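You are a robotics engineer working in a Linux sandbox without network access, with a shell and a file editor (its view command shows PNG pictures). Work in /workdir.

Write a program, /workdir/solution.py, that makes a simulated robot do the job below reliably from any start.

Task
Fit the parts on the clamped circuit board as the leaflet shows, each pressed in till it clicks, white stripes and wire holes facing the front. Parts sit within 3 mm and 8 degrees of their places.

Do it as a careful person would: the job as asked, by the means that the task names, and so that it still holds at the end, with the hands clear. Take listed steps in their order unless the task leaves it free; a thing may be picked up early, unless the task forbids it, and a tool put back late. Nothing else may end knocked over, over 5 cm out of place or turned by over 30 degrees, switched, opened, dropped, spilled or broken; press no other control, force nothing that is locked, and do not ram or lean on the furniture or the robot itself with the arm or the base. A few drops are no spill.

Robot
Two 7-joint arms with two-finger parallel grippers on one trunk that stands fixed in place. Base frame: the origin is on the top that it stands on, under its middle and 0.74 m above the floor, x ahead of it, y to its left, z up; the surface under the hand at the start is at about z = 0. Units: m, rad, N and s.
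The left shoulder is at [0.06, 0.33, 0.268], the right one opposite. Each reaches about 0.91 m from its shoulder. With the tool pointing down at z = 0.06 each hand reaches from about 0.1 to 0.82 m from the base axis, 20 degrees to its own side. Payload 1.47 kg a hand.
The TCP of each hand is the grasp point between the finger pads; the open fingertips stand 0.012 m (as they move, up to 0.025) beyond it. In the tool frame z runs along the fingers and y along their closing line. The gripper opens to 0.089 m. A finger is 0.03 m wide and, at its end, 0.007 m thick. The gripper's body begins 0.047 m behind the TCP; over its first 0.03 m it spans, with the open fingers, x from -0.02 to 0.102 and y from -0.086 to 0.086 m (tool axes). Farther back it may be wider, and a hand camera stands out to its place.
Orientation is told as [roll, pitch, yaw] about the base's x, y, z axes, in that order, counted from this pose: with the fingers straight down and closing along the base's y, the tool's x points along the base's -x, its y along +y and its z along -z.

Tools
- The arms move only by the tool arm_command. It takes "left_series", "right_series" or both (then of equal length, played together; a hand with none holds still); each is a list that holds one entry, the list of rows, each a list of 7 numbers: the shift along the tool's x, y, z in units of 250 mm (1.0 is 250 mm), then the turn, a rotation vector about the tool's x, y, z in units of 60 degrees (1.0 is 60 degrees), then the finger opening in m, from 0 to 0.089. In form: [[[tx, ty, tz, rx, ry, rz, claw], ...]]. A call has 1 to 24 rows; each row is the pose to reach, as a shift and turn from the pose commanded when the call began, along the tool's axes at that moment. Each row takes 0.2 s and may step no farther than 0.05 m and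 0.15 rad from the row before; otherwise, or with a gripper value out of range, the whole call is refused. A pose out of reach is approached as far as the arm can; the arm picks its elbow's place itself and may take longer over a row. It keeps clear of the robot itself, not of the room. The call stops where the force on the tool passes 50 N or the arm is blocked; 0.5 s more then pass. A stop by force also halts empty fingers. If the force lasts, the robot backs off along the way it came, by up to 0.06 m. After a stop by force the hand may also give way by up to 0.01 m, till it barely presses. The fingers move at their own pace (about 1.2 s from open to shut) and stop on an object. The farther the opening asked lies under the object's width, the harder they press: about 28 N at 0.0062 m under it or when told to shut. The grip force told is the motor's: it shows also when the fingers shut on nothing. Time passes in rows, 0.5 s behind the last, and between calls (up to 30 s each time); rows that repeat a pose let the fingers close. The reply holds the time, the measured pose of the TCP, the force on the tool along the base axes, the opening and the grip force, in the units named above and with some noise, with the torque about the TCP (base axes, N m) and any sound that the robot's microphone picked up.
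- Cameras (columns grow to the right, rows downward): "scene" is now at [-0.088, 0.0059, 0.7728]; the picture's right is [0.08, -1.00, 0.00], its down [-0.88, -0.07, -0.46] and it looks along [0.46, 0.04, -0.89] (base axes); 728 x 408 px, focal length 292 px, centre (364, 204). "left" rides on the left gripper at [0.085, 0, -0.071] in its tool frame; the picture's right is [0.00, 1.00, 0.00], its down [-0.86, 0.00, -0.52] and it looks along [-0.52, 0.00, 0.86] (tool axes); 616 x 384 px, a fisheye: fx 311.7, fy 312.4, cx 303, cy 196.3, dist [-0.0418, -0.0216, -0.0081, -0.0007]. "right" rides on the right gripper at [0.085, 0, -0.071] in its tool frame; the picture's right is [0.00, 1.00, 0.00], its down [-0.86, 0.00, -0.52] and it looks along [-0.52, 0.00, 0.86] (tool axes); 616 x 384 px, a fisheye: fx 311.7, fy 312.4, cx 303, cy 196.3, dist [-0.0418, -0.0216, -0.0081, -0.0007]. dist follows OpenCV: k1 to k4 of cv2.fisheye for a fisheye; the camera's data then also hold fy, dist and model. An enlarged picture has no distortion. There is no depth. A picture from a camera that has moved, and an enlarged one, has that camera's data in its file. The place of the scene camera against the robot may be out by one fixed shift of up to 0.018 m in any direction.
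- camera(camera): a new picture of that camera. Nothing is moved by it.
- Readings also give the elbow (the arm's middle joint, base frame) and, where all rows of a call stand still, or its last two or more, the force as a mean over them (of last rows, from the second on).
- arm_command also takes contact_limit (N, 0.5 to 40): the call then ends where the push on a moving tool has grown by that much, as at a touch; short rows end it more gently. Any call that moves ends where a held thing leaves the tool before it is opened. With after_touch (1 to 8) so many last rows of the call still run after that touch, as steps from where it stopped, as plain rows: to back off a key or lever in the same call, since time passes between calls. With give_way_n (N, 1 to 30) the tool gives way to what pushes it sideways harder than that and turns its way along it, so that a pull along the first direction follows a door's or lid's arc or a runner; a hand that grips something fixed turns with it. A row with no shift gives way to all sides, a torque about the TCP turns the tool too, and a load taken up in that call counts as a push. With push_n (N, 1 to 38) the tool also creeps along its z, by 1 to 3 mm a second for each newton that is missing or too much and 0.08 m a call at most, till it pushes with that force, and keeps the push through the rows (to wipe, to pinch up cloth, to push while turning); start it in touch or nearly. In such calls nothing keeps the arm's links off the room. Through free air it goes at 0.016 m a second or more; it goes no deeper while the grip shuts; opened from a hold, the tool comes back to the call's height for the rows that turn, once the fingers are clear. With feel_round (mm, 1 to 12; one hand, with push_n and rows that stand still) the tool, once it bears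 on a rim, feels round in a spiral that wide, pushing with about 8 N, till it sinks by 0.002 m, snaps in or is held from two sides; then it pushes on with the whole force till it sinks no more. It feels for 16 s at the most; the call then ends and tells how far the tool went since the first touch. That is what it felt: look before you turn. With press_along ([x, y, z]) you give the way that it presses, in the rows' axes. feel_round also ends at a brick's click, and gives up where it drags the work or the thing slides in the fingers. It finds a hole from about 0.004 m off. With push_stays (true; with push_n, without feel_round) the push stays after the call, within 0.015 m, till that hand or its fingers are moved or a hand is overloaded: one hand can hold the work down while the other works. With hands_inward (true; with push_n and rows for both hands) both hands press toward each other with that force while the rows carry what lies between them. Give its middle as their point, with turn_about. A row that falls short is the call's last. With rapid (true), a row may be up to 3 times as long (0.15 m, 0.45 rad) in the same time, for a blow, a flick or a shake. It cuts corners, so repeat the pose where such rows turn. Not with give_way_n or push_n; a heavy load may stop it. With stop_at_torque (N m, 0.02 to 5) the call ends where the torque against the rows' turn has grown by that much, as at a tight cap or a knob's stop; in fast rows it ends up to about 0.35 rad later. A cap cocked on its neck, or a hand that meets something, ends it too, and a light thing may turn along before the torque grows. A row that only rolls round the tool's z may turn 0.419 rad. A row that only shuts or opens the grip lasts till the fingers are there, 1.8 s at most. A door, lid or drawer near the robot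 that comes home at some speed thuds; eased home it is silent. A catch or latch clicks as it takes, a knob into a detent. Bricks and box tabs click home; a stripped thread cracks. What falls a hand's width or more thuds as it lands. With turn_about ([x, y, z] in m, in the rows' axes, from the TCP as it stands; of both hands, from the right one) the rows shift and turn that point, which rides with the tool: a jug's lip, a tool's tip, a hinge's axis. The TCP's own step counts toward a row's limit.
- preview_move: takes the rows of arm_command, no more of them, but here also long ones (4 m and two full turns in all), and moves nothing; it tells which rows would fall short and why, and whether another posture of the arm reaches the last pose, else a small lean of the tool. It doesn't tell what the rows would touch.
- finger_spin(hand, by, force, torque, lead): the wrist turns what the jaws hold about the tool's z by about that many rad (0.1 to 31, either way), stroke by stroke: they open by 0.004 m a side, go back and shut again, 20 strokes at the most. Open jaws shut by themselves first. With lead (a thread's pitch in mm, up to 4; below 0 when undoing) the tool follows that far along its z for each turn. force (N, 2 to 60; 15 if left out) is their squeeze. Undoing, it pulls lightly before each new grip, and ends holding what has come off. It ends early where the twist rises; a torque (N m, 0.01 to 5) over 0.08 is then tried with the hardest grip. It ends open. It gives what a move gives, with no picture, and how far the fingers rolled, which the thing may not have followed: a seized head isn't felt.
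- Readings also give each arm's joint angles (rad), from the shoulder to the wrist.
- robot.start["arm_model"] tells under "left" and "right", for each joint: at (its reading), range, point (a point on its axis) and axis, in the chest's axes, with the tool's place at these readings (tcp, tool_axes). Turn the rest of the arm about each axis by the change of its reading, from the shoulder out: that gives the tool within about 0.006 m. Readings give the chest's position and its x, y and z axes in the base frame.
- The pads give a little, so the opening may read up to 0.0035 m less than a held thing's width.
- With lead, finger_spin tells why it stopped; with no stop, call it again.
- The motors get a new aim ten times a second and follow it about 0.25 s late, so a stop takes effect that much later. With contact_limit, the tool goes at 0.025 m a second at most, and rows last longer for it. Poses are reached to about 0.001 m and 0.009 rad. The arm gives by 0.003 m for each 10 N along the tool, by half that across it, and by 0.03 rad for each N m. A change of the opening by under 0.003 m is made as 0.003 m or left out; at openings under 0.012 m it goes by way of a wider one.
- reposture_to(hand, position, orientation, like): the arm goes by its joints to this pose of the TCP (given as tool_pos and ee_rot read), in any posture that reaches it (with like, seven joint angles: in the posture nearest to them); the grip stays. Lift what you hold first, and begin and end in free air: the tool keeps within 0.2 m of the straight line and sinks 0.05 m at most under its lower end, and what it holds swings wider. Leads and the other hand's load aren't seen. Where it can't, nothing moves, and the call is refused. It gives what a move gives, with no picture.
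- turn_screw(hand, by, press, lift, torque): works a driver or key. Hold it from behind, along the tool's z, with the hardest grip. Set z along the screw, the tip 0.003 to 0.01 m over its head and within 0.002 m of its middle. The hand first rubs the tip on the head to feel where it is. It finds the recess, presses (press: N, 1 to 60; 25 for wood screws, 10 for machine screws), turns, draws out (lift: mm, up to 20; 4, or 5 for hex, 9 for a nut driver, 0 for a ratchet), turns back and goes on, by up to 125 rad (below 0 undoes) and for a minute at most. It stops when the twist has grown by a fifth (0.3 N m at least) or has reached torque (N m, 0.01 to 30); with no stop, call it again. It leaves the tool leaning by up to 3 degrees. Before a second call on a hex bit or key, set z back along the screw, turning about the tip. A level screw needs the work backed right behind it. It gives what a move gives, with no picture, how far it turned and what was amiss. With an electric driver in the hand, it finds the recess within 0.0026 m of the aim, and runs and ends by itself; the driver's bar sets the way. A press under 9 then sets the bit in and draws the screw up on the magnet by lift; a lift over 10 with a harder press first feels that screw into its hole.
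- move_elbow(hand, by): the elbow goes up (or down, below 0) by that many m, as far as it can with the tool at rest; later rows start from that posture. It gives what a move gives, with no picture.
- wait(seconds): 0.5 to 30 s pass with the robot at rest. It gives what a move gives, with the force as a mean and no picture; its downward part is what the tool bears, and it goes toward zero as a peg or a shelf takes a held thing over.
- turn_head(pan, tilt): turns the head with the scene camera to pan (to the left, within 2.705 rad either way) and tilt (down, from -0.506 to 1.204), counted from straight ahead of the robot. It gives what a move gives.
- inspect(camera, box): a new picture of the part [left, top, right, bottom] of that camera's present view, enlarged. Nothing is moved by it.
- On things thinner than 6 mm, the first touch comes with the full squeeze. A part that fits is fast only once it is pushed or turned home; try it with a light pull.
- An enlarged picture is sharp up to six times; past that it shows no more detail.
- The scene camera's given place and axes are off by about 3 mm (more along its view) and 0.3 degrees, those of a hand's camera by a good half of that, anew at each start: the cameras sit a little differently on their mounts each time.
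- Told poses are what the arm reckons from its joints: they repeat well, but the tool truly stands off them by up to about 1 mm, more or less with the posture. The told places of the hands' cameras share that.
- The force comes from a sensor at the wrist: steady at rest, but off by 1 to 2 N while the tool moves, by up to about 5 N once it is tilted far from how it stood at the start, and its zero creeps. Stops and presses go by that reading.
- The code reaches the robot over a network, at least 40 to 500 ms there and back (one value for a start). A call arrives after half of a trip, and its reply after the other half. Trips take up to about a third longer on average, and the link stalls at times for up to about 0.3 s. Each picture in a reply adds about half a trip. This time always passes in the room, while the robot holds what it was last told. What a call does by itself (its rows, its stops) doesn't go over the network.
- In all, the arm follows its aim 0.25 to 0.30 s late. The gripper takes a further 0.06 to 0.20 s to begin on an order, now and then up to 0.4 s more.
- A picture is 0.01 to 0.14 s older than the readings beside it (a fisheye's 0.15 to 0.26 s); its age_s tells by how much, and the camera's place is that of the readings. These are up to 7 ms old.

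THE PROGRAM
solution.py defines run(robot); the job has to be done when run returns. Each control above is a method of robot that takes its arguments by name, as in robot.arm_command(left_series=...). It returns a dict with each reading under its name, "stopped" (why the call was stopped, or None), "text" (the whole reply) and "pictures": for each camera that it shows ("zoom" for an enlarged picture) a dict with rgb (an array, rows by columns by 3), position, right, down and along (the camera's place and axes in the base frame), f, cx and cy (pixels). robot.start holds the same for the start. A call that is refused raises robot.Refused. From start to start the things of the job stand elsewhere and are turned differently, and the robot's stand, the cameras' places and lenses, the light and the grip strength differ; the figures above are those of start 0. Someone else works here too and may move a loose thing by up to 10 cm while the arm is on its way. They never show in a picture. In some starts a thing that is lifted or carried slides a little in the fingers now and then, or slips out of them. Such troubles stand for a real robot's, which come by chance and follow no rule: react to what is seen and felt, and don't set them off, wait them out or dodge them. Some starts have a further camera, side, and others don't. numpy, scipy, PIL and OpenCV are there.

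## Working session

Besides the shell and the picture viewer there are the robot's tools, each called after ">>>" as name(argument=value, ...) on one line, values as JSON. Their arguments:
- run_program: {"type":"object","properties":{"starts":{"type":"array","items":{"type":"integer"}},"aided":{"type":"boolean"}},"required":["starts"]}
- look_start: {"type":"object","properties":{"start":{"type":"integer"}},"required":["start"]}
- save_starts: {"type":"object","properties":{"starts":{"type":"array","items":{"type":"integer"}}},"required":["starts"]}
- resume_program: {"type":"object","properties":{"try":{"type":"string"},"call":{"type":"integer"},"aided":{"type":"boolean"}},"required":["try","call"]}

Start 0 reads:
time_s: 0.0
left_tool_pos: [0.3435, 0.189, 0.3445]
left_ee_rot: [-0.002, -0.002, 0.0]
left_contact_force: [0.0, 0.0, 0.0]
left_moment: [0.0, 0.0, 0.0]
left_width: 0.0889
left_grasp_force: 0.0
left_joint angles: [1.093, -0.627, -0.442, 2.201, -0.255, 1.52, -2.402]
left_elbow: [0.019, 0.459, 0.533]
right_tool_pos: [0.3868, -0.0592, 0.3172]
right_ee_rot: [0.0, 0.0, 0.0]
right_contact_force: [0.0, 0.0, 0.0]
right_moment: [0.0, 0.0, 0.0]
right_width: 0.0889
right_grasp_force: 0.0
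right_joint angles: [0.627, -0.187, 0.058, 1.984, 0.012, 1.344, -2.459]
right_elbow: [0.056, -0.3291, 0.566]
chest position: [0.0001, -0.0, 0.268]
chest axes: [[1.0, 0.0, 0.0], [0.0, 1.0, 0.0], [0.0, 0.0, 1.0]]
head pan, tilt: [0.082, 1.089]
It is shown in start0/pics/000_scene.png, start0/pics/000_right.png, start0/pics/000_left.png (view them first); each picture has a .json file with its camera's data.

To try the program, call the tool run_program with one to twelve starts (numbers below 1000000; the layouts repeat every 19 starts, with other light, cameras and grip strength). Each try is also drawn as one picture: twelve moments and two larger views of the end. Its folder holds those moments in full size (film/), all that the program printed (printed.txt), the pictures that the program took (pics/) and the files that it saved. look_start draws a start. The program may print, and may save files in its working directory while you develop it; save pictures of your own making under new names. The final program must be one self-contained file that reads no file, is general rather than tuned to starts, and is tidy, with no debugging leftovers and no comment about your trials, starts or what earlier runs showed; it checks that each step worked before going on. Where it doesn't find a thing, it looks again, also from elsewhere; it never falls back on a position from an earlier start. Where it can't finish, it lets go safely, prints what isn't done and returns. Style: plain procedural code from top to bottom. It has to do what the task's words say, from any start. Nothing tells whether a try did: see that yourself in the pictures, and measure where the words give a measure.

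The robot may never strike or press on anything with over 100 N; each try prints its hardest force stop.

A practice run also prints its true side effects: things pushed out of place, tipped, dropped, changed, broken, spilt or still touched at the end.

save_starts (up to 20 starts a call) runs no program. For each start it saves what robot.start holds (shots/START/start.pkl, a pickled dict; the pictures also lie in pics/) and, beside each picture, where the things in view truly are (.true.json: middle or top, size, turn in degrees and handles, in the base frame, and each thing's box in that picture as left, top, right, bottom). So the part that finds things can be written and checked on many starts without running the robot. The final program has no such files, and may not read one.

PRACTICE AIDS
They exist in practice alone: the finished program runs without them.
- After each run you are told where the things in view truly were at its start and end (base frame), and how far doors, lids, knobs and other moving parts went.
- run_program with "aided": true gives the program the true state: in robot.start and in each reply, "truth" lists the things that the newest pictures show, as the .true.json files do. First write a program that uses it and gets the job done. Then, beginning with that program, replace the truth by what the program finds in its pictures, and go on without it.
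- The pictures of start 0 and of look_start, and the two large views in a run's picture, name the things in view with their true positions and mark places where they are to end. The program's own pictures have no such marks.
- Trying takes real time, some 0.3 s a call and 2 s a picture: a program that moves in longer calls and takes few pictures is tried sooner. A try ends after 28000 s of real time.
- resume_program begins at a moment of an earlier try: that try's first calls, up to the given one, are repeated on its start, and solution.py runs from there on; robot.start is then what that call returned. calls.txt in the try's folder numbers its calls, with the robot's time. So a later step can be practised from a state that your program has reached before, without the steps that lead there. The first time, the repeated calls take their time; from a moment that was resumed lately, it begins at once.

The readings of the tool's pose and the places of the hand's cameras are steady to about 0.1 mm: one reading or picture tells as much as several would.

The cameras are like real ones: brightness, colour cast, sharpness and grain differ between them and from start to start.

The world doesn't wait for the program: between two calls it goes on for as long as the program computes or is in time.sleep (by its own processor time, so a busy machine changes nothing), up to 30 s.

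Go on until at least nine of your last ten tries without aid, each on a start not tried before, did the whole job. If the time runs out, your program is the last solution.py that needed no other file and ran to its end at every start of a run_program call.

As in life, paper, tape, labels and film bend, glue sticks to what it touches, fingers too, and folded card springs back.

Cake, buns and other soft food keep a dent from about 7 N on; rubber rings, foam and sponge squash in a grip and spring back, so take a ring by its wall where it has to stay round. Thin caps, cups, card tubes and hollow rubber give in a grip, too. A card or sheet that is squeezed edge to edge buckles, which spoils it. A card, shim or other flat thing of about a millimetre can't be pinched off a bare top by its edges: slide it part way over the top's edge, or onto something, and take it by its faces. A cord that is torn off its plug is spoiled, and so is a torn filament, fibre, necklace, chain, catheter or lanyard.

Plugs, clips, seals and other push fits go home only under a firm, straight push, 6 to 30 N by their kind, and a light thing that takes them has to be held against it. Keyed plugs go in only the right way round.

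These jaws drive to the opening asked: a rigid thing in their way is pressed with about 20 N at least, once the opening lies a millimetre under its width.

```bash
cd /workdir; ls -laR . | head -50; cat start0/pics/*.json; nproc; free -g; python3 -V
```

```text
.:
total 16
drwxr-xr-x  4 agent agent 4096 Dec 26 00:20 .
drwxr-xr-x 22 root  root  4096 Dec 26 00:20 ..
drwxr-xr-x  2 agent agent 4096 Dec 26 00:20 pics
drwxr-xr-x  3 agent agent 4096 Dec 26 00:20 start0

./pics:
total 8
drwxr-xr-x 2 agent agent 4096 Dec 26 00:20 .
drwxr-xr-x 4 agent agent 4096 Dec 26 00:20 ..

./start0:
total 12
drwxr-xr-x 3 agent agent 4096 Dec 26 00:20 .
drwxr-xr-x 4 agent agent 4096 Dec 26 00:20 ..
drwxr-xr-x 2 agent agent 4096 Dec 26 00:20 pics

./start0/pics:
total 1080
drwxr-xr-x 2 agent agent   4096 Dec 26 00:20 .
drwxr-xr-x 3 agent agent   4096 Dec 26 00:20 ..
-rw-r--r-- 1 agent agent    273 Jan  1  1970 000_left.json
-rw-r--r-- 1 agent agent 341195 Jan  1  1970 000_left.png
-rw-r--r-- 1 agent agent    272 Jan  1  1970 000_right.json
-rw-r--r-- 1 agent agent 316028 Jan  1  1970 000_right.png
-rw-r--r-- 1 agent agent    198 Jan  1  1970 000_scene.json
-rw-r--r-- 1 agent agent 419549 Jan  1  1970 000_scene.png
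{"position": [0.2581, 0.1889, 0.4157], "right": [-0.0016, 1.0, -0.0005], "down": [0.8548, 0.0017, 0.519], "along": [0.519, 0.0004, -0.8548], "f": 311.7, "cx": 303.0, "cy": 196.3, "fy": 312.4, "dist": [-0.0418, -0.0216, -0.0081, -0.0007], "model": "fisheye", "age_s": 0.187}{"position": [0.3014, -0.0582, 0.3892], "right": [-0.0007, 1.0, 0.0008], "down": [0.8554, 0.0002, 0.518], "along": [0.518, 0.0011, -0.8554], "f": 311.7, "cx": 303.0, "cy": 196.3, "fy": 312.4, "dist": [-0.0418, -0.0216, -0.0081, -0.0007], "model": "fisheye", "age_s": 0.18}{"position": [-0.088, 0.0059, 0.7728], "right": [0.0818, -0.9967, 0.0], "down": [-0.8832, -0.0725, -0.4634], "along": [0.4618, 0.0379, -0.8862], "f": 291.6, "cx": 364.0, "cy": 204.0, "age_s": 0.026}2
               total        used        free      shared  buff/cache   available
Mem:               3           0           3           0           0           3
Swap:              0           0           0
Python 3.13.15
```

View /workdir/start0/pics/000_scene.png

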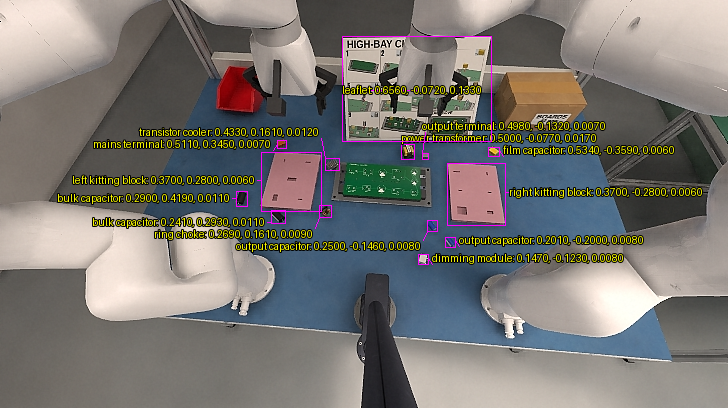

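View /workdir/start0/pics/000_right.png

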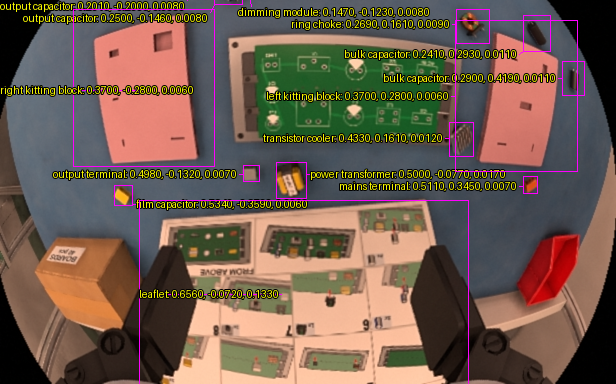

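View /workdir/start0/pics/000_left.png

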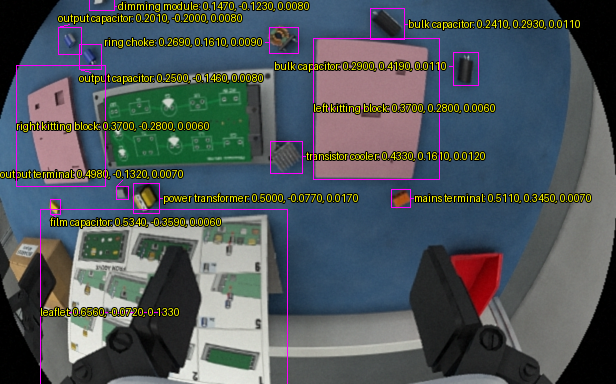

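>>> save_starts(starts=[0,1,2,3,4,5,6,7,8,9,10,11,12,13,14,15,16,17,18])

```text
shots/0: start.pkl, pics/000_scene.true.json, pics/000_right.true.json, pics/000_left.true.json
shots/1: start.pkl, pics/000_scene.true.json, pics/000_right.true.json, pics/000_left.true.json
shots/2: start.pkl, pics/000_scene.true.json, pics/000_right.true.json, pics/000_left.true.json
shots/3: start.pkl, pics/000_scene.true.json, pics/000_right.true.json, pics/000_left.true.json
shots/4: start.pkl, pics/000_scene.true.json, pics/000_right.true.json, pics/000_left.true.json
shots/5: start.pkl, pics/000_scene.true.json, pics/000_right.true.json, pics/000_left.true.json
shots/6: start.pkl, pics/000_scene.true.json, pics/000_right.true.json, pics/000_left.true.json
shots/7: start.pkl, pics/000_scene.true.json, pics/000_right.true.json, pics/000_left.true.json
shots/8: start.pkl, pics/000_scene.true.json, pics/000_right.true.json, pics/000_left.true.json
shots/9: start.pkl, pics/000_scene.true.json, pics/000_right.true.json, pics/000_left.true.json
shots/10: start.pkl, pics/000_scene.true.json, pics/000_right.true.json, pics/000_left.true.json
shots/11: start.pkl, pics/000_scene.true.json, pics/000_right.true.json, pics/000_left.true.json
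shots/12: start.pkl, pics/000_scene.true.json, pics/000_right.true.json, pics/000_left.true.json
shots/13: start.pkl, pics/000_scene.true.json, pics/000_right.true.json, pics/000_left.true.json
shots/14: start.pkl, pics/000_scene.true.json, pics/000_right.true.json, pics/000_left.true.json
shots/15: start.pkl, pics/000_scene.true.json, pics/000_right.true.json, pics/000_left.true.json
shots/16: start.pkl, pics/000_scene.true.json, pics/000_right.true.json, pics/000_left.true.json
shots/17: start.pkl, pics/000_scene.true.json, pics/000_right.true.json, pics/000_left.true.json
shots/18: start.pkl, pics/000_scene.true.json, pics/000_right.true.json, pics/000_left.true.json
```

```bash
cd /workdir; ls shots/0 shots/0/pics; python3 -c "
import json
for t in json.load(open('shots/0/pics/000_scene.true.json')): print(t)
" ; cat shots/0/pics/000_scene.true.json | head -c 1500; python3 -c "
import pickle
s=pickle.load(open('shots/0/start.pkl','rb'))
for k,v in s.items():
    if k=='pictures':
        for c,p in v.items(): print(c,{a:(b.shape if hasattr(b,'shape') else b) for a,b in p.items()})
    else: print(k,':',v)
"; pip list 2>/dev/null
```

```text
shots/0:
pics
start.pkl

shots/0/pics:
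000_left.json
000_left.png
000_left.true.json
000_right.json
000_right.png
000_right.true.json
000_scene.json
000_scene.png
000_scene.true.json
time_s
things
{"time_s": 0.0, "things": [{"name": "mains terminal", "centre": [0.511, 0.345, 0.007], "size": [0.026, 0.014, 0.023], "yaw": -59.0, "tilt": 90, "foot_top_z": [0.0, 0.014], "box": [277, 140, 286, 148]}, {"name": "film capacitor", "centre": [0.534, -0.359, 0.006], "size": [0.026, 0.012, 0.026], "yaw": -132.0, "tilt": 90, "foot_top_z": [0.0, 0.012], "box": [488, 147, 499, 156]}, {"name": "ring choke", "centre": [0.269, 0.161, 0.009], "size": [0.028, 0.02, 0.034], "yaw": -43.0, "tilt": 98, "foot_top_z": [-0.003, 0.021], "box": [319, 205, 331, 217]}, {"name": "dimming module", "centre": [0.147, -0.123, 0.008], "size": [0.022, 0.015, 0.024], "yaw": 166.0, "tilt": 90, "foot_top_z": [0.0, 0.015], "box": [418, 254, 428, 264]}, {"name": "bulk capacitor", "centre": [0.241, 0.293, 0.011], "size": [0.022, 0.022, 0.041], "yaw": -129.0, "tilt": 90, "foot_top_z": [0.0, 0.022], "box": [271, 210, 285, 223]}, {"name": "bulk capacitor", "centre": [0.29, 0.419, 0.011], "size": [0.022, 0.022, 0.041], "yaw": 179.0, "tilt": 90, "foot_top_z": [0.0, 0.022], "box": [236, 191, 247, 206]}, {"name": "power transformer", "centre": [0.5, -0.077, 0.017], "size": [0.038, 0.032, 0.035], "yaw": -163.0, "tilt": 0, "foot_top_z": [0.0, 0.035], "box": [401, 144, 414, 159]}, {"name": "transistor cooler", "centre": [0.433, 0.161, 0.012], "size": [0.034, 0.016, 0.036], "yaw": 123.0, "tilt": 102, "foot_top_z": [-0.005, 0.029], "box": [325, 158, 339, 170]}, {"name": "output capacitor", "centre": [0.201, -0.2, 0.008], "sstopped : None
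text : time_s: 0.0
left_tool_pos: [0.3435, 0.189, 0.3445]
left_ee_rot: [-0.002, -0.002, 0.0]
left_contact_force: [0.0, 0.0, 0.0]
left_moment: [0.0, 0.0, 0.0]
left_width: 0.0889
left_grasp_force: 0.0
left_joint angles: [1.093, -0.627, -0.442, 2.201, -0.255, 1.52, -2.402]
left_elbow: [0.019, 0.459, 0.533]
right_tool_pos: [0.3868, -0.0592, 0.3172]
right_ee_rot: [0.0, 0.0, 0.0]
right_contact_force: [0.0, 0.0, 0.0]
right_moment: [0.0, 0.0, 0.0]
right_width: 0.0889
right_grasp_force: 0.0
right_joint angles: [0.627, -0.187, 0.058, 1.984, 0.012, 1.344, -2.459]
right_elbow: [0.056, -0.3291, 0.566]
chest position: [0.0001, -0.0, 0.268]
chest axes: [[1.0, 0.0, 0.0], [0.0, 1.0, 0.0], [0.0, 0.0, 1.0]]
head pan, tilt: [0.082, 1.089]
time_s : 0.0
left_tool_pos : [0.3435, 0.189, 0.3445]
left_ee_rot : [-0.002, -0.002, 0.0]
left_contact_force : [0.0, 0.0, 0.0]
left_moment : [0.0, 0.0, 0.0]
left_width : 0.0889
left_grasp_force : 0.0
left_joint angles : [1.093, -0.627, -0.442, 2.201, -0.255, 1.52, -2.402]
left_elbow : [0.019, 0.459, 0.533]
right_tool_pos : [0.3868, -0.0592, 0.3172]
right_ee_rot : [0.0, 0.0, 0.0]
right_contact_force : [0.0, 0.0, 0.0]
right_moment : [0.0, 0.0, 0.0]
right_width : 0.0889
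right_grasp_force : 0.0
right_joint angles : [0.627, -0.187, 0.058, 1.984, 0.012, 1.344, -2.459]
right_elbow : [0.056, -0.3291, 0.566]
chest position : [0.0001, -0.0, 0.268]
chest axes : [[1.0, 0.0, 0.0], [0.0, 1.0, 0.0], [0.0, 0.0, 1.0]]
head pan, tilt : [0.082, 1.089]
scene {'position': (3,), 'right': (3,), 'down': (3,), 'along': (3,), 'f': 291.6, 'cx': 364.0, 'cy': 204.0, 'age_s': 0.026, 'rgb': (408, 728, 3)}
right {'position': (3,), 'right': (3,), 'down': (3,), 'along': (3,), 'f': 311.7, 'cx': 303.0, 'cy': 196.3, 'fy': 312.4, 'dist': (4,), 'model': 'fisheye', 'age_s': 0.18, 'rgb': (384, 616, 3)}
left {'position': (3,), 'right': (3,), 'down': (3,), 'along': (3,), 'f': 311.7, 'cx': 303.0, 'cy': 196.3, 'fy': 312.4, 'dist': (4,), 'model': 'fisheye', 'age_s': 0.187, 'rgb': (384, 616, 3)}
arm_model : {'left': {'at': [1.09327, -0.6271, -0.44227, 2.20138, -0.25412, 1.52036, -2.40122], 'range': [[-3.05433, 3.05433], [-2.02458, 2.05949], [-3.05433, 3.05433], [-0.05236, 3.15905], [-3.05433, 3.05433], [-1.65806, 3.10669], [-3.05433, 3.05433]], 'point': [[0.06, 0.33, 0.0], [0.06, 0.33, 0.0], [-0.019, 0.4827, 0.2373], [0.0186, 0.4589, 0.2651], [0.2871, 0.2402, 0.3233], [0.2871, 0.2402, 0.3233], [0.3434, 0.1889, 0.2264]], 'axis': [[0.0, 0.0, -1.0], [0.8881, 0.4597, 0.0], [0.2697, -0.5212, -0.8097], [0.6433, 0.7232, -0.2512], [-0.7378, 0.6733, 0.049], [0.6741, 0.7387, -0.0001], [-0.001, 0.001, 1.0]], 'slides': [False, False, False, False, False, False, False], 'tcp': [0.3435, 0.1888, 0.0766], 'tool_axes': [[-1.0, -0.0007, -0.001], [-0.0007, 1.0, -0.001], [0.001, -0.001, -1.0]]}, 'right': {'at': [0.62692, -0.18658, 0.05829, 1.98444, 0.01152, 1.34338, -2.45987], 'range': [[-3.05433, 3.05433], [-2.02458, 2.05949], [-3.05433, 3.05433], [-0.05236, 3.15905], [-3.05433, 3.05433], [-1.65806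, 3.10669], [-3.05433, 3.05433]], 'point': [[0.06, -0.33, 0.0], [0.06, -0.33, 0.0], [0.016, -0.3619, 0.288], [0.0559, -0.3292, 0.2977], [0.328, -0.1072, 0.296], [0.328, -0.1072, 0.296], [0.387, -0.0593, 0.199]], 'axis': [[0.0, 0.0, 1.0], [-0.5867, 0.8098, 0.0], [-0.1502, -0.1088, 0.9827], [-0.6321, 0.7748, -0.0108], [0.7565, 0.6139, -0.2254], [-0.6301, 0.7765, 0.0005], [-0.0002, 0.0004, -1.0]], 'slides': [False, False, False, False, False, False, False], 'tcp': [0.387, -0.0592, 0.0492], 'tool_axes': [[-1.0, 0.0001, 0.0002], [0.0001, 1.0, 0.0004], [-0.0002, 0.0004, -1.0]]}}
```

```bash
cd /workdir; for s in 0 1 2 3 4 5 6 7 8 9 10 11 12 13 14 15 16 17 18; do echo "== $s"; ls shots/$s/pics | grep png | tr '\n' ' '; echo; python3 -c "
import json
d={}
for c in ['scene','left','right']:
  for i,t in enumerate(json.load(open('shots/$s/pics/000_%s.true.json'%c))['things']): d[(t['name'],tuple(t['centre']))]=t
for k in sorted(d):
  t=d[k]; print('  ',t['name'].ljust(20),t['centre'],t['size'],t['yaw'],t.get('tilt'),{a:b for a,b in t.items() if a not in ('name','centre','size','yaw','tilt','box','foot_top_z')} or '')
"; done | head -220; python3 -c "import numpy,scipy,cv2,PIL;print(numpy.__version__,scipy.__version__,cv2.__version__,PIL.__version__)"
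```

```text
== 0
000_left.png 000_right.png 000_scene.png 
   bulk capacitor       [0.241, 0.293, 0.011] [0.022, 0.022, 0.041] -129.0 90 
   bulk capacitor       [0.29, 0.419, 0.011] [0.022, 0.022, 0.041] 179.0 90 
   dimming module       [0.147, -0.123, 0.008] [0.022, 0.015, 0.024] 166.0 90 
   film capacitor       [0.534, -0.359, 0.006] [0.026, 0.012, 0.026] -132.0 90 
   leaflet              [0.656, -0.072, 0.133] [0.42, 0.193, 0.265] -85.0 0 
   left kitting block   [0.37, 0.28, 0.006] [0.15, 0.2, 0.012] -90.0 0 
   mains terminal       [0.511, 0.345, 0.007] [0.026, 0.014, 0.023] -59.0 90 
   output capacitor     [0.201, -0.2, 0.008] [0.016, 0.016, 0.031] -145.0 90 
   output capacitor     [0.25, -0.146, 0.008] [0.016, 0.016, 0.031] 36.0 90 
   output terminal      [0.498, -0.132, 0.007] [0.018, 0.014, 0.023] -88.0 90 
   power transformer    [0.5, -0.077, 0.017] [0.038, 0.032, 0.035] -163.0 0 
   right kitting block  [0.37, -0.28, 0.006] [0.15, 0.2, 0.012] -90.0 0 
   ring choke           [0.269, 0.161, 0.009] [0.028, 0.02, 0.034] -43.0 98 
   transistor cooler    [0.433, 0.161, 0.012] [0.034, 0.016, 0.036] 123.0 102 
== 1
000_left.png 000_right.png 000_scene.png 
   bulk capacitor       [0.272, 0.283, 0.011] [0.022, 0.022, 0.041] -112.0 90 
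   bulk capacitor       [0.385, 0.586, 0.011] [0.022, 0.022, 0.041] 99.0 90 
   dimming module       [0.154, -0.02, 0.008] [0.022, 0.015, 0.024] 43.0 90 
   film capacitor       [0.339, 0.004, 0.014] [0.026, 0.012, 0.026] -171.0 90 
   leaflet              [0.613, 0.046, 0.133] [0.42, 0.193, 0.265] -88.0 0 
   left kitting block   [0.37, 0.43, 0.006] [0.15, 0.2, 0.012] -90.0 0 
   mains terminal       [0.182, 0.307, 0.007] [0.026, 0.014, 0.023] 16.0 90 
   output capacitor     [0.257, -0.159, 0.008] [0.016, 0.016, 0.031] 86.0 90 
   output capacitor     [0.269, 0.0, 0.008] [0.016, 0.016, 0.031] 11.0 90 
   output terminal      [0.108, -0.163, 0.007] [0.018, 0.014, 0.023] 63.0 90 
   power transformer    [0.154, 0.133, 0.017] [0.038, 0.032, 0.035] -39.0 0 
   right kitting block  [0.37, -0.13, 0.006] [0.15, 0.2, 0.012] -90.0 0 
   ring choke           [0.386, 0.326, 0.009] [0.028, 0.02, 0.034] 165.0 98 
   transistor cooler    [0.222, 0.174, 0.008] [0.034, 0.016, 0.036] -33.0 90 
== 2
000_left.png 000_right.png 000_scene.png 
   bulk capacitor       [0.379, 0.259, 0.011] [0.022, 0.022, 0.041] -88.0 90 
   bulk capacitor       [0.512, -0.13, 0.011] [0.022, 0.022, 0.041] 99.0 90 
   dimming module       [0.137, -0.467, 0.008] [0.022, 0.015, 0.024] -36.0 90 
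   film capacitor       [0.507, -0.334, 0.006] [0.026, 0.012, 0.026] -115.0 90 
   leaflet              [0.674, -0.112, 0.133] [0.42, 0.193, 0.265] -100.0 0 
   left kitting block   [0.37, 0.13, 0.006] [0.15, 0.2, 0.012] -90.0 0 
   mains terminal       [0.51, -0.059, 0.007] [0.026, 0.014, 0.023] -55.0 90 
   output capacitor     [0.212, -0.223, 0.008] [0.016, 0.016, 0.031] 46.0 90 
   output capacitor     [0.336, -0.523, 0.008] [0.016, 0.016, 0.031] 145.0 90 
   output terminal      [0.267, -0.162, 0.007] [0.018, 0.014, 0.023] 49.0 90 
   power transformer    [0.628, -0.439, 0.017] [0.038, 0.032, 0.035] -133.0 0 
   right kitting block  [0.37, -0.43, 0.006] [0.15, 0.2, 0.012] -90.0 0 
   ring choke           [0.13, 0.078, 0.009] [0.028, 0.02, 0.034] -132.0 98 
   transistor cooler    [0.489, 0.001, 0.008] [0.034, 0.016, 0.036] 108.0 90 
== 3
000_left.png 000_right.png 000_scene.png 
   board carton         [0.61, -0.55, 0.06] [0.22, 0.15, 0.12] -86.0 0 
   bulk capacitor       [0.119, -0.07, 0.011] [0.022, 0.022, 0.041] 144.0 90 
   bulk capacitor       [0.391, 0.085, 0.011] [0.022, 0.022, 0.041] 2.0 90 
   dimming module       [0.496, -0.363, 0.008] [0.022, 0.015, 0.024] 7.0 90 
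   film capacitor       [0.258, -0.473, 0.006] [0.026, 0.012, 0.026] -115.0 90 
   leaflet              [0.548, 0.0, 0.133] [0.42, 0.193, 0.265] -86.0 0 
   left kitting block   [0.27, 0.23, 0.006] [0.15, 0.2, 0.012] -90.0 0 
   mains terminal       [0.162, 0.021, 0.007] [0.026, 0.014, 0.023] 16.0 90 
   output capacitor     [0.156, -0.054, 0.008] [0.016, 0.016, 0.031] -177.0 90 
   output capacitor     [0.364, -0.153, 0.008] [0.016, 0.016, 0.031] 130.0 90 
   output terminal      [0.319, -0.459, 0.007] [0.018, 0.014, 0.023] 47.0 90 
   power transformer    [0.394, -0.204, 0.017] [0.038, 0.032, 0.035] 34.0 0 
   right kitting block  [0.27, -0.33, 0.006] [0.15, 0.2, 0.012] -90.0 0 
   ring choke           [0.416, 0.283, 0.009] [0.028, 0.02, 0.034] -41.0 98 
   transistor cooler    [0.397, -0.072, 0.008] [0.034, 0.016, 0.036] -86.0 90 
== 4
000_left.png 000_right.png 000_scene.png 
   board carton         [0.71, -0.35, 0.06] [0.22, 0.15, 0.12] -86.0 0 
   bulk capacitor       [0.532, 0.426, 0.011] [0.022, 0.022, 0.041] 139.0 90 
   dimming module       [0.118, -0.091, 0.008] [0.022, 0.015, 0.024] 124.0 90 
   emptied bin          [0.705, 0.67, 0.038] [0.12, 0.17, 0.075] -93.0 0 
   film capacitor       [0.284, 0.068, 0.006] [0.026, 0.012, 0.026] 100.0 90 
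   leaflet              [0.675, 0.153, 0.133] [0.42, 0.193, 0.265] -95.0 0 
   left kitting block   [0.37, 0.43, 0.006] [0.15, 0.2, 0.012] -90.0 0 
   mains terminal       [0.281, 0.133, 0.007] [0.026, 0.014, 0.023] -177.0 90 
   output capacitor     [0.249, -0.219, 0.008] [0.016, 0.016, 0.031] 78.0 90 
   output capacitor     [0.509, -0.239, 0.008] [0.016, 0.016, 0.031] -41.0 90 
   output terminal      [0.491, -0.026, 0.007] [0.018, 0.014, 0.023] 46.0 90 
   power transformer    [0.226, 0.074, 0.017] [0.038, 0.032, 0.035] 63.0 0 
   right kitting block  [0.37, -0.13, 0.006] [0.15, 0.2, 0.012] -90.0 0 
   ring choke           [0.198, 0.268, 0.009] [0.028, 0.02, 0.034] 132.0 98 
   transistor cooler    [0.208, 0.185, 0.008] [0.034, 0.016, 0.036] -162.0 90 
== 5
000_left.png 000_right.png 000_scene.png 
   bulk capacitor       [0.135, 0.102, 0.011] [0.022, 0.022, 0.041] -9.0 90 
   bulk capacitor       [0.407, 0.314, 0.011] [0.022, 0.022, 0.041] -170.0 90 
   dimming module       [0.239, -0.31, 0.008] [0.022, 0.015, 0.024] 51.0 90 
   emptied bin          [0.605, 0.62, 0.038] [0.12, 0.17, 0.075] -93.0 0 
   film capacitor       [0.053, -0.22, 0.006] [0.026, 0.012, 0.026] -92.0 90 
   leaflet              [0.556, 0.166, 0.133] [0.42, 0.193, 0.265] -92.0 0 
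   left kitting block   [0.27, 0.38, 0.006] [0.15, 0.2, 0.012] -90.0 0 
   mains terminal       [0.133, 0.23, 0.007] [0.026, 0.014, 0.023] -90.0 90 
   output capacitor     [0.393, -0.248, 0.008] [0.016, 0.016, 0.031] -109.0 90 
   output capacitor     [0.41, 0.088, 0.008] [0.016, 0.016, 0.031] -173.0 90 
   output terminal      [0.371, 0.129, 0.007] [0.018, 0.014, 0.023] -39.0 90 
   power transformer    [0.317, -0.061, 0.019] [0.038, 0.032, 0.035] 136.0 20 
   right kitting block  [0.27, -0.18, 0.006] [0.15, 0.2, 0.012] -90.0 0 
   ring choke           [0.361, 0.231, 0.013] [0.028, 0.02, 0.034] 32.0 106 
   transistor cooler    [0.413, 0.444, 0.008] [0.034, 0.016, 0.036] -151.0 90 
== 6
000_left.png 000_right.png 000_scene.png 
   bulk capacitor       [0.406, 0.119, 0.017] [0.022, 0.022, 0.041] 3.0 111 
   bulk capacitor       [0.553, 0.156, 0.011] [0.022, 0.022, 0.041] 91.0 90 
   dimming module       [0.28, -0.145, 0.016] [0.022, 0.015, 0.024] 73.0 90 
   film capacitor       [0.45, -0.398, 0.006] [0.026, 0.012, 0.026] -106.0 90 
   leaflet              [0.613, -0.095, 0.133] [0.42, 0.193, 0.265] -91.0 0 
   left kitting block   [0.298, 0.316, 0.006] [0.15, 0.2, 0.012] -91.0 0 
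   mains terminal       [0.458, 0.03, 0.007] [0.026, 0.014, 0.023] 93.0 90 
   output capacitor     [0.201, -0.248, 0.008] [0.016, 0.016, 0.031] -122.0 90 
   output capacitor     [0.237, -0.386, 0.008] [0.016, 0.016, 0.031] -28.0 90 
   output terminal      [0.188, -0.039, 0.007] [0.018, 0.014, 0.023] -146.0 90 
   power transformer    [0.471, -0.295, 0.017] [0.038, 0.032, 0.035] 55.0 0 
   right kitting block  [0.32, -0.267, 0.006] [0.15, 0.2, 0.012] -87.0 0 
   ring choke           [0.391, 0.4, 0.015] [0.028, 0.02, 0.034] -65.0 82 
   transistor cooler    [0.431, 0.2, 0.008] [0.034, 0.016, 0.036] 78.0 90 
== 7
000_left.png 000_right.png 000_scene.png 
   board carton         [0.71, -0.55, 0.06] [0.22, 0.15, 0.12] -86.0 0 
   bulk capacitor       [0.225, 0.302, 0.011] [0.022, 0.022, 0.041] 45.0 90 
   bulk capacitor       [0.461, 0.23, 0.027] [0.022, 0.022, 0.041] -44.0 0 
   dimming module       [0.164, -0.227, 0.008] [0.022, 0.015, 0.024] 146.0 90 
   film capacitor       [0.239, -0.099, 0.006] [0.026, 0.012, 0.026] 158.0 90 
   leaflet              [0.656, -0.018, 0.133] [0.42, 0.193, 0.265] -87.0 0 
   left kitting block   [0.37, 0.23, 0.006] [0.15, 0.2, 0.012] -90.0 0 
   mains terminal       [0.515, 0.052, 0.007] [0.026, 0.014, 0.023] 114.0 90 
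   output capacitor     [0.212, -0.189, 0.008] [0.016, 0.016, 0.031] -75.0 90 
   output capacitor     [0.306, -0.221, 0.008] [0.016, 0.016, 0.031] 57.0 90 
   output terminal      [0.49, -0.402, 0.007] [0.018, 0.014, 0.023] 84.0 90 
   power transformer    [0.627, -0.298, 0.017] [0.038, 0.032, 0.035] 38.0 0 
   right kitting block  [0.359, -0.326, 0.006] [0.15, 0.2, 0.012] -89.0 0 
   ring choke           [0.154, 0.255, 0.009] [0.028, 0.02, 0.034] -69.0 98 
   transistor cooler    [0.532, 0.253, 0.008] [0.034, 0.016, 0.036] 90.0 90 
== 8
000_left.png 000_right.png 000_scene.png 
   bulk capacitor       [0.37, 0.326, 0.014] [0.022, 0.022, 0.041] 59.0 100 
   bulk capacitor       [0.471, 0.352, 0.011] [0.022, 0.022, 0.041] 40.0 90 
   dimming module       [0.144, -0.215, 0.008] [0.022, 0.015, 0.024] 111.0 90 
   emptied bin          [0.705, 0.47, 0.038] [0.12, 0.17, 0.075] -93.0 0 
   film capacitor       [0.482, -0.21, 0.006] [0.026, 0.012, 0.026] 62.0 90 
   leaflet              [0.62, -0.074, 0.133] [0.42, 0.193, 0.265] -89.0 0 
   left kitting block   [0.335, 0.236, 0.006] [0.15, 0.2, 0.012] -97.0 0 
   mains terminal       [0.461, -0.039, 0.009] [0.026, 0.014, 0.023] -76.0 41 
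   output capacitor     [0.218, -0.206, 0.008] [0.016, 0.016, 0.031] -97.0 90 
   output capacitor     [0.289, -0.055, 0.008] [0.016, 0.016, 0.031] 158.0 90 
   output terminal      [0.47, 0.007, 0.007] [0.018, 0.014, 0.023] 100.0 90 
   power transformer    [0.268, -0.206, 0.017] [0.038, 0.032, 0.035] -180.0 0 
   right kitting block  [0.37, -0.33, 0.006] [0.15, 0.2, 0.012] -90.0 0 
   ring choke           [0.261, 0.077, 0.009] [0.028, 0.02, 0.034] 45.0 98 
   transistor cooler    [0.556, 0.187, 0.008] [0.034, 0.016, 0.036] -25.0 90 
== 9
000_left.png 000_right.png 000_scene.png 
   bulk capacitor       [0.081, 0.227, 0.011] [0.022, 0.022, 0.041] -2.0 90 
   bulk capacitor       [0.464, -0.015, 0.016] [0.022, 0.022, 0.041] -19.0 105 
   dimming module       [0.486, -0.153, 0.008] [0.022, 0.015, 0.024] 120.0 90 
   film capacitor       [0.264, -0.084, 0.006] [0.026, 0.012, 0.026] 112.0 90 
   leaflet              [0.638, 0.005, 0.133] [0.42, 0.193, 0.265] -91.0 0 
   left kitting block   [0.37, 0.23, 0.006] [0.15, 0.2, 0.012] -90.0 0 
   mains terminal       [0.386, 0.36, 0.007] [0.026, 0.014, 0.023] 147.0 90 
   output capacitor     [0.391, -0.417, 0.008] [0.016, 0.016, 0.031] -176.0 90 
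   output capacitor     [0.5, -0.11, 0.008] [0.016, 0.016, 0.031] -169.0 90 
   output terminal      [0.528, -0.261, 0.007] [0.018, 0.014, 0.023] -63.0 90 
   power transformer    [0.566, -0.425, 0.017] [0.038, 0.032, 0.035] -71.0 0 
   right kitting block  [0.37, -0.33, 0.006] [0.15, 0.2, 0.012] -90.0 0 
   ring choke           [0.453, 0.107, 0.013] [0.028, 0.02, 0.034] 97.0 112 
   transistor cooler    [0.568, 0.264, 0.008] [0.034, 0.016, 0.036] -117.0 90 
== 10
000_left.png 000_right.png 000_scene.png 
   bulk capacitor       [0.191, 0.201, 0.011] [0.022, 0.022, 0.041] 106.0 90 
   bulk capacitor       [0.47, 0.144, 0.011] [0.022, 0.022, 0.041] -176.0 90 
   dimming module       [0.199, -0.013, 0.008] [0.022, 0.015, 0.024] 97.0 90 
   film capacitor       [0.458, -0.226, 0.006] [0.026, 0.012, 0.026] 23.0 90 
   leaflet              [0.613, 0.04, 0.133] [0.42, 0.193, 0.265] -103.0 0 
   left kitting block   [0.353, 0.301, 0.006] [0.15, 0.2, 0.012] -86.0 0 
   mains terminal       [0.189, 0.129, 0.007] [0.026, 0.014, 0.023] -134.0 90 
   output capacitor     [0.224, -0.135, 0.008] [0.016, 0.016, 0.031] 166.0 90 
   output capacitor     [0.468, -0.091, 0.008] [0.016, 0.016, 0.031] 0.0 90 
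   output terminal      [0.078, -0.235, 0.007] [0.018, 0.014, 0.023] 155.0 90 
   power transformer    [0.347, -0.402, 0.017] [0.038, 0.032, 0.035] -139.0 0 
   right kitting block  [0.32, -0.23, 0.006] [0.15, 0.2, 0.012] -90.0 0 
   ring choke           [0.328, 0.391, 0.012] [0.028, 0.02, 0.034] 174.0 107 
   transistor cooler    [0.416, 0.509, 0.008] [0.034, 0.016, 0.036] -36.0 90 
== 11
000_left.png 000_right.png 000_scene.png 
   bulk capacitor       [0.18, 0.075, 0.011] [0.022, 0.022, 0.041] 138.0 90 
   bulk capacitor       [0.461, 0.033, 0.011] [0.022, 0.022, 0.041] -28.0 90 
   dimming module       [0.235, -0.078, 0.008] [0.022, 0.015, 0.024] -35.0 90 
   film capacitor       [0.279, -0.37, 0.02] [0.026, 0.012, 0.026] -43.0 0 
   leaflet              [0.627, -0.091, 0.133] [0.42, 0.193, 0.265] -87.0 0 
   left kitting block   [0.37, 0.13, 0.006] [0.15, 0.2, 0.012] -90.0 0 
   mains terminal       [0.134, 0.18, 0.007] [0.026, 0.014, 0.023] -98.0 90 
   output capacitor     [0.248, -0.31, 0.008] [0.016, 0.016, 0.031] -118.0 90 
   output capacitor     [0.399, -0.291, 0.016] [0.016, 0.016, 0.031] 174.0 90 
   output terminal      [0.244, -0.187, 0.007] [0.018, 0.014, 0.023] 24.0 90 
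   power transformer    [0.446, -0.588, 0.017] [0.038, 0.032, 0.035] 72.0 0 
   right kitting block  [0.382, -0.444, 0.006] [0.15, 0.2, 0.012] -88.0 0 
   ring choke           [0.39, 0.0, 0.015] [0.028, 0.02, 0.034] -4.0 90 
   transistor cooler    [0.346, 0.013, 0.011] [0.034, 0.016, 0.036] -73.0 90 
== 12
000_left.png 000_right.png 000_scene.png 
   bulk capacitor       [0.509, 0.157, 0.011] [0.022, 0.022, 0.041] 49.0 90 
   bulk capacitor       [0.516, 0.291, 0.011] [0.022, 0.022, 0.041] 50.0 90 
   dimming module       [0.331, 0.006, 0.016] [0.022, 0.015, 0.024] -109.0 90 
   film capacitor       [0.279, 0.095, 0.006] [0.026, 0.012, 0.026] -147.0 90 
   leaflet              [0.665, 0.154, 0.133] [0.42, 0.193, 0.265] -89.0 0 
   left kitting block   [0.37, 0.43, 0.006] [0.15, 0.2, 0.012] -90.0 0 
   mains terminal       [0.169, 0.231, 0.007] [0.026, 0.014, 0.023] 120.0 90 
   output capacitor     [0.486, -0.229, 0.008] [0.016, 0.016, 0.031] 36.0 90 
   output capacitor     [0.527, -0.083, 0.008] [0.016, 0.016, 0.031] 43.0 90 
   output terminal      [0.192, 0.031, 0.007] [0.018, 0.014, 0.023] -127.0 90 
   power transformer    [0.457, -0.285, 0.017] [0.038, 0.032, 0.035] -64.0 0 
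   right kitting block  [0.37, -0.13, 0.006] [0.15, 0.2, 0.012] -90.0 0 
   ring choke           [0.19, 0.371, 0.009] [0.028, 0.02, 0.034] -152.0 98 
   transistor cooler    [0.218, 0.17, 0.008] [0.034, 0.016, 0.036] 30.0 90 
== 13
000_left.png 000_right.png 000_scene.png 
   board carton         [0.66, -0.45, 0.06] [0.22, 0.15, 0.12] -86.0 0 
   bulk capacitor       [0.118, 0.166, 0.011] [0.022, 0.022, 0.041] -40.0 90 
   bulk capacitor       [0.465, 0.17, 0.011] [0.022, 0.022, 0.041] 136.0 90 
   dimming module       [0.18, -0.099, 0.008] [0.022, 0.015, 0.024] 38.0 90 
   film capacitor       [0.466, -0.282, 0.006] [0.026, 0.012, 0.026] 161.0 90 
2.3.5 1.16.1 4.12.0 12.3.0
```

```bash
cd /workdir; for s in 13 14 15 16 17 18; do echo "== $s"; ls shots/$s/pics | grep png | tr '\n' ' '; echo; python3 -c "
import json
d={}
for c in ['scene','left','right']:
  for i,t in enumerate(json.load(open('shots/$s/pics/000_%s.true.json'%c))['things']): d[(t['name'],tuple(t['centre']))]=t
for k in sorted(d):
  t=d[k]; print('  ',t['name'].ljust(20),t['centre'],t['yaw'],t.get('tilt'),{a:b for a,b in t.items() if a not in ('name','centre','size','yaw','tilt','box','foot_top_z')} or '')
"; done; python3 -c "
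import cv2,numpy as np
ims=[cv2.imread(f'shots/{s}/pics/000_scene.png') for s in range(19)]
for k in range(0,19,6):
    g=ims[k:k+6]
    while len(g)<6: g.append(np.zeros_like(g[0]))
    cv2.imwrite(f'/tmp/m{k}.png',np.vstack([np.hstack(g[i:i+2]) for i in (0,2,4)]))
"
```

```text
== 13
000_left.png 000_right.png 000_scene.png 
   board carton         [0.66, -0.45, 0.06] -86.0 0 
   bulk capacitor       [0.118, 0.166, 0.011] -40.0 90 
   bulk capacitor       [0.465, 0.17, 0.011] 136.0 90 
   dimming module       [0.18, -0.099, 0.008] 38.0 90 
   film capacitor       [0.466, -0.282, 0.006] 161.0 90 
   leaflet              [0.609, 0.114, 0.133] -91.0 0 
   left kitting block   [0.32, 0.33, 0.006] -90.0 0 
   mains terminal       [0.45, 0.017, 0.007] -57.0 90 
   output capacitor     [0.219, -0.012, 0.008] 70.0 90 
   output capacitor     [0.231, -0.324, 0.008] -39.0 90 
   output terminal      [0.497, -0.15, 0.007] -76.0 90 
   power transformer    [0.162, -0.337, 0.017] -49.0 0 
   right kitting block  [0.32, -0.23, 0.006] -90.0 0 
   ring choke           [0.431, 0.455, 0.009] -58.0 98 
   transistor cooler    [0.189, 0.04, 0.008] -178.0 90 
== 14
000_left.png 000_right.png 000_scene.png 
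   board carton         [0.71, -0.65, 0.06] -86.0 0 
   bulk capacitor       [0.095, 0.163, 0.011] -52.0 90 
   bulk capacitor       [0.312, 0.284, 0.011] -118.0 90 
   dimming module       [0.413, -0.348, 0.012] -179.0 116 
   film capacitor       [0.469, -0.323, 0.006] -26.0 90 
   leaflet              [0.617, -0.144, 0.133] -93.0 0 
   left kitting block   [0.37, 0.13, 0.006] -90.0 0 
   mains terminal       [0.459, 0.027, 0.007] 168.0 90 
   output capacitor     [0.242, -0.327, 0.008] -95.0 90 
   output capacitor     [0.408, -0.568, 0.008] -23.0 90 
   output terminal      [0.199, -0.464, 0.007] 132.0 90 
   power transformer    [0.212, -0.207, 0.017] 26.0 0 
   right kitting block  [0.37, -0.432, 0.006] -90.0 0 
   ring choke           [0.389, 0.019, 0.013] -159.0 98 
   transistor cooler    [0.248, -0.099, 0.008] 95.0 90 
== 15
000_left.png 000_right.png 000_scene.png 
   board carton         [0.71, -0.45, 0.06] -86.0 0 
   bulk capacitor       [0.187, 0.15, 0.011] 0.0 90 
   bulk capacitor       [0.207, 0.101, 0.011] -23.0 90 
   dimming module       [0.209, 0.019, 0.008] -96.0 90 
   film capacitor       [0.499, 0.01, 0.006] -148.0 90 
   leaflet              [0.639, -0.014, 0.133] -89.0 0 
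   left kitting block   [0.309, 0.357, 0.006] -88.0 0 
   mains terminal       [0.275, 0.149, 0.007] -38.0 90 
   output capacitor     [0.343, -0.13, 0.008] 68.0 90 
   output capacitor     [0.484, -0.174, 0.008] 91.0 90 
   output terminal      [0.545, -0.28, 0.007] -23.0 90 
   power transformer    [0.497, -0.058, 0.017] -103.0 0 
   right kitting block  [0.37, -0.23, 0.006] -90.0 0 
   ring choke           [0.488, 0.288, 0.009] -100.0 98 
   transistor cooler    [0.424, 0.362, 0.011] 141.0 100 
== 16
000_left.png 000_right.png 000_scene.png 
   bulk capacitor       [0.095, 0.148, 0.011] -102.0 90 
   bulk capacitor       [0.152, 0.179, 0.011] -164.0 90 
   dimming module       [0.113, -0.178, 0.008] -104.0 90 
   film capacitor       [0.334, -0.454, 0.006] -79.0 90 
   leaflet              [0.606, -0.021, 0.133] -82.0 0 
   left kitting block   [0.32, 0.28, 0.006] -90.0 0 
   mains terminal       [0.501, 0.263, 0.007] -28.0 90 
   output capacitor     [0.301, -0.36, 0.008] -85.0 90 
   output capacitor     [0.455, -0.27, 0.008] 89.0 90 
   output terminal      [0.186, -0.411, 0.007] 80.0 90 
   power transformer    [0.436, -0.195, 0.019] 33.0 16 
   right kitting block  [0.343, -0.279, 0.006] -98.0 0 
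   ring choke           [0.081, 0.21, 0.009] -53.0 98 
   transistor cooler    [0.427, -0.066, 0.008] -119.0 90 
== 17
000_left.png 000_right.png 000_scene.png 
   bulk capacitor       [0.261, 0.131, 0.011] -173.0 90 
   bulk capacitor       [0.49, 0.381, 0.014] 1.0 100 
   dimming module       [0.259, 0.065, 0.008] 82.0 90 
   film capacitor       [0.38, -0.3, 0.006] -32.0 90 
   leaflet              [0.628, 0.096, 0.133] -91.0 0 
   left kitting block   [0.37, 0.38, 0.006] -90.0 0 
   mains terminal       [0.56, 0.398, 0.007] -86.0 90 
   output capacitor     [0.266, 0.025, 0.008] 31.0 90 
   output capacitor     [0.485, -0.053, 0.008] 137.0 90 
   output terminal      [0.233, -0.064, 0.007] -74.0 90 
   power transformer    [0.254, -0.328, 0.017] -114.0 0 
   right kitting block  [0.37, -0.18, 0.006] -90.0 0 
   ring choke           [0.191, 0.453, 0.009] -129.0 98 
   transistor cooler    [0.449, 0.265, 0.01] 162.0 102 
== 18
000_left.png 000_right.png 000_scene.png 
   bulk capacitor       [0.22, -0.011, 0.011] -28.0 90 
   bulk capacitor       [0.224, 0.221, 0.011] 90.0 90 
   dimming module       [0.105, -0.191, 0.008] -52.0 90 
   film capacitor       [0.278, -0.034, 0.006] 166.0 90 
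   leaflet              [0.649, -0.008, 0.133] -88.0 0 
   left kitting block   [0.37, 0.23, 0.006] -90.0 0 
   mains terminal       [0.388, 0.371, 0.007] 21.0 90 
   output capacitor     [0.284, -0.139, 0.008] 73.0 90 
   output capacitor     [0.51, -0.295, 0.008] 68.0 90 
   output terminal      [0.498, -0.166, 0.007] -37.0 90 
   power transformer    [0.185, -0.421, 0.017] -60.0 0 
   right kitting block  [0.37, -0.33, 0.006] -90.0 0 
   ring choke           [0.484, 0.059, 0.009] -72.0 98 
   transistor cooler    [0.132, 0.191, 0.008] 160.0 90 
```

View /tmp/m0.png

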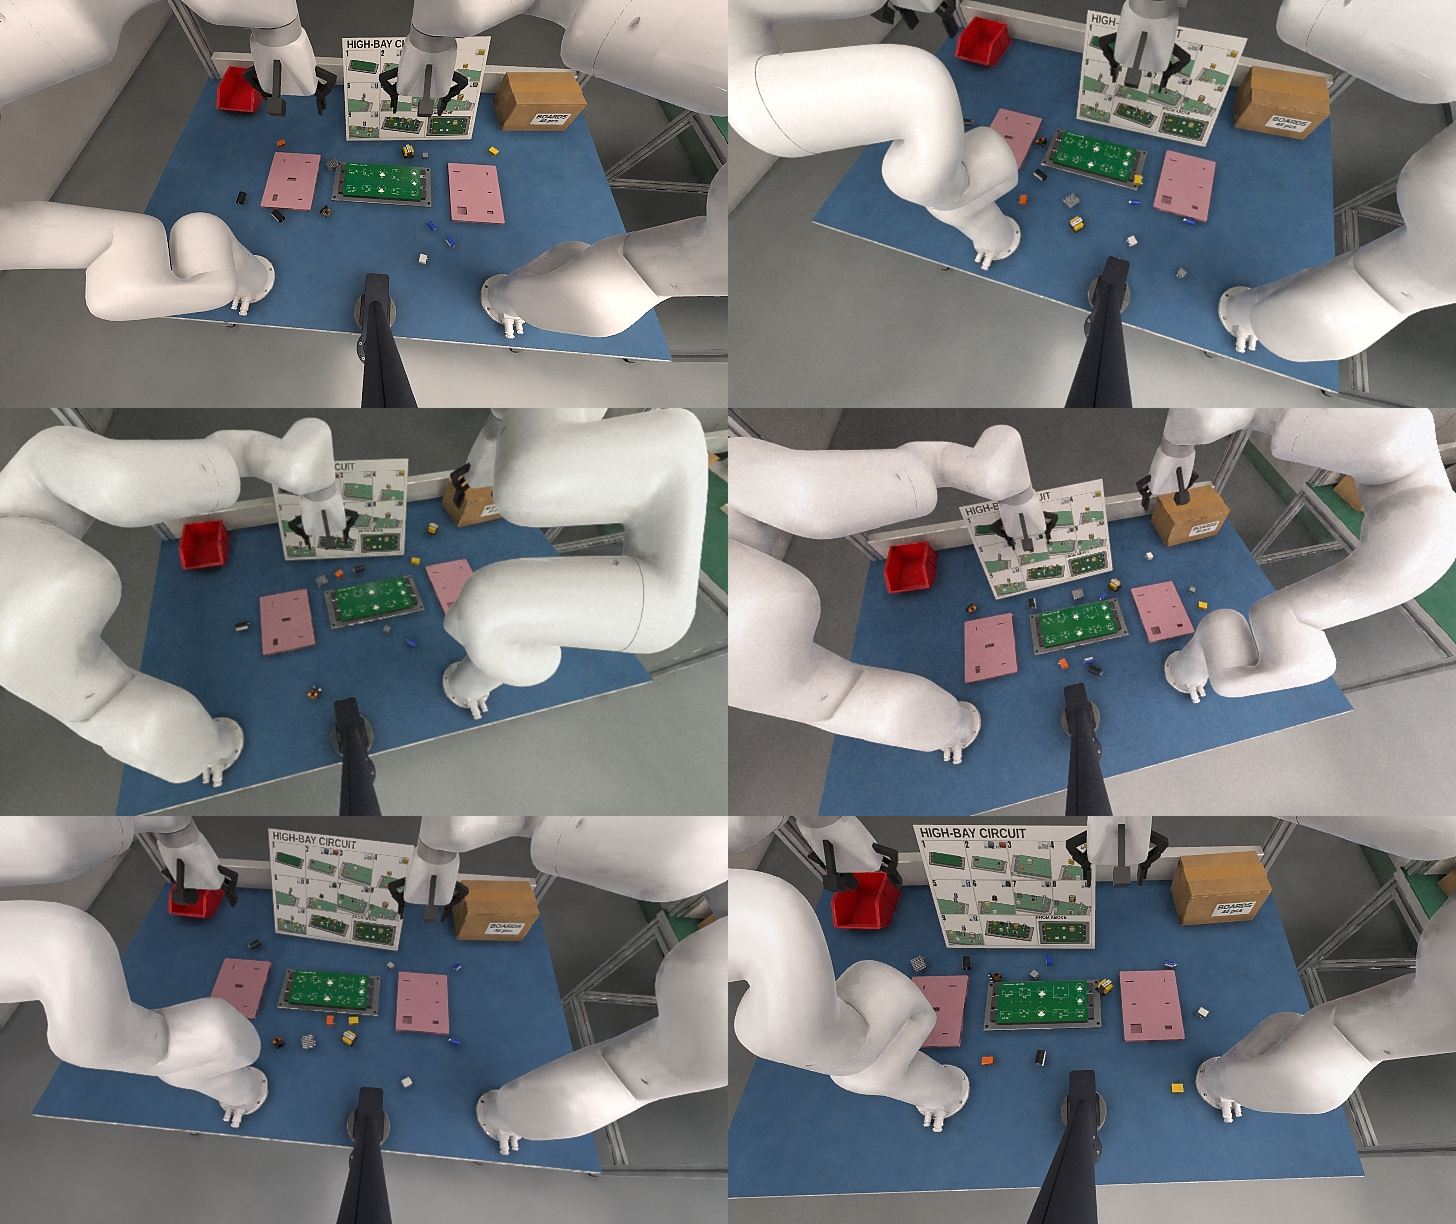

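>>> look_start(start=6)

```text
time_s: 0.0
left_tool_pos: [0.439, 0.1468, 0.2914]
left_ee_rot: [0.0, 0.0, 0.0]
left_contact_force: [0.0, 0.0, 0.0]
left_moment: [0.0, 0.0, 0.0]
left_width: 0.0888
left_grasp_force: 0.2
left_joint angles: [0.702, -0.199, -0.229, 2.065, -0.047, 1.271, -2.649]
left_elbow: [0.0609, 0.3441, 0.565]
right_tool_pos: [0.363, -0.1477, 0.3156]
right_ee_rot: [0.0, -0.002, 0.002]
right_contact_force: [0.0, 0.0, 0.0]
right_moment: [0.0, 0.0, 0.0]
right_width: 0.0888
right_grasp_force: 0.2
right_joint angles: [1.086, -0.48, -0.431, 2.199, -0.199, 1.388, -2.409]
right_elbow: [0.0359, -0.4232, 0.55]
chest position: [0.0, -0.0, 0.2681]
chest axes: [[1.0, 0.0004, 0.0], [-0.0004, 1.0, 0.0], [0.0, 0.0, 1.0]]
head pan, tilt: [-0.11, 1.052]
pictures: runs/002_start6/pics/000_scene.png, runs/002_start6/pics/000_right.png, runs/002_start6/pics/000_left.png
```

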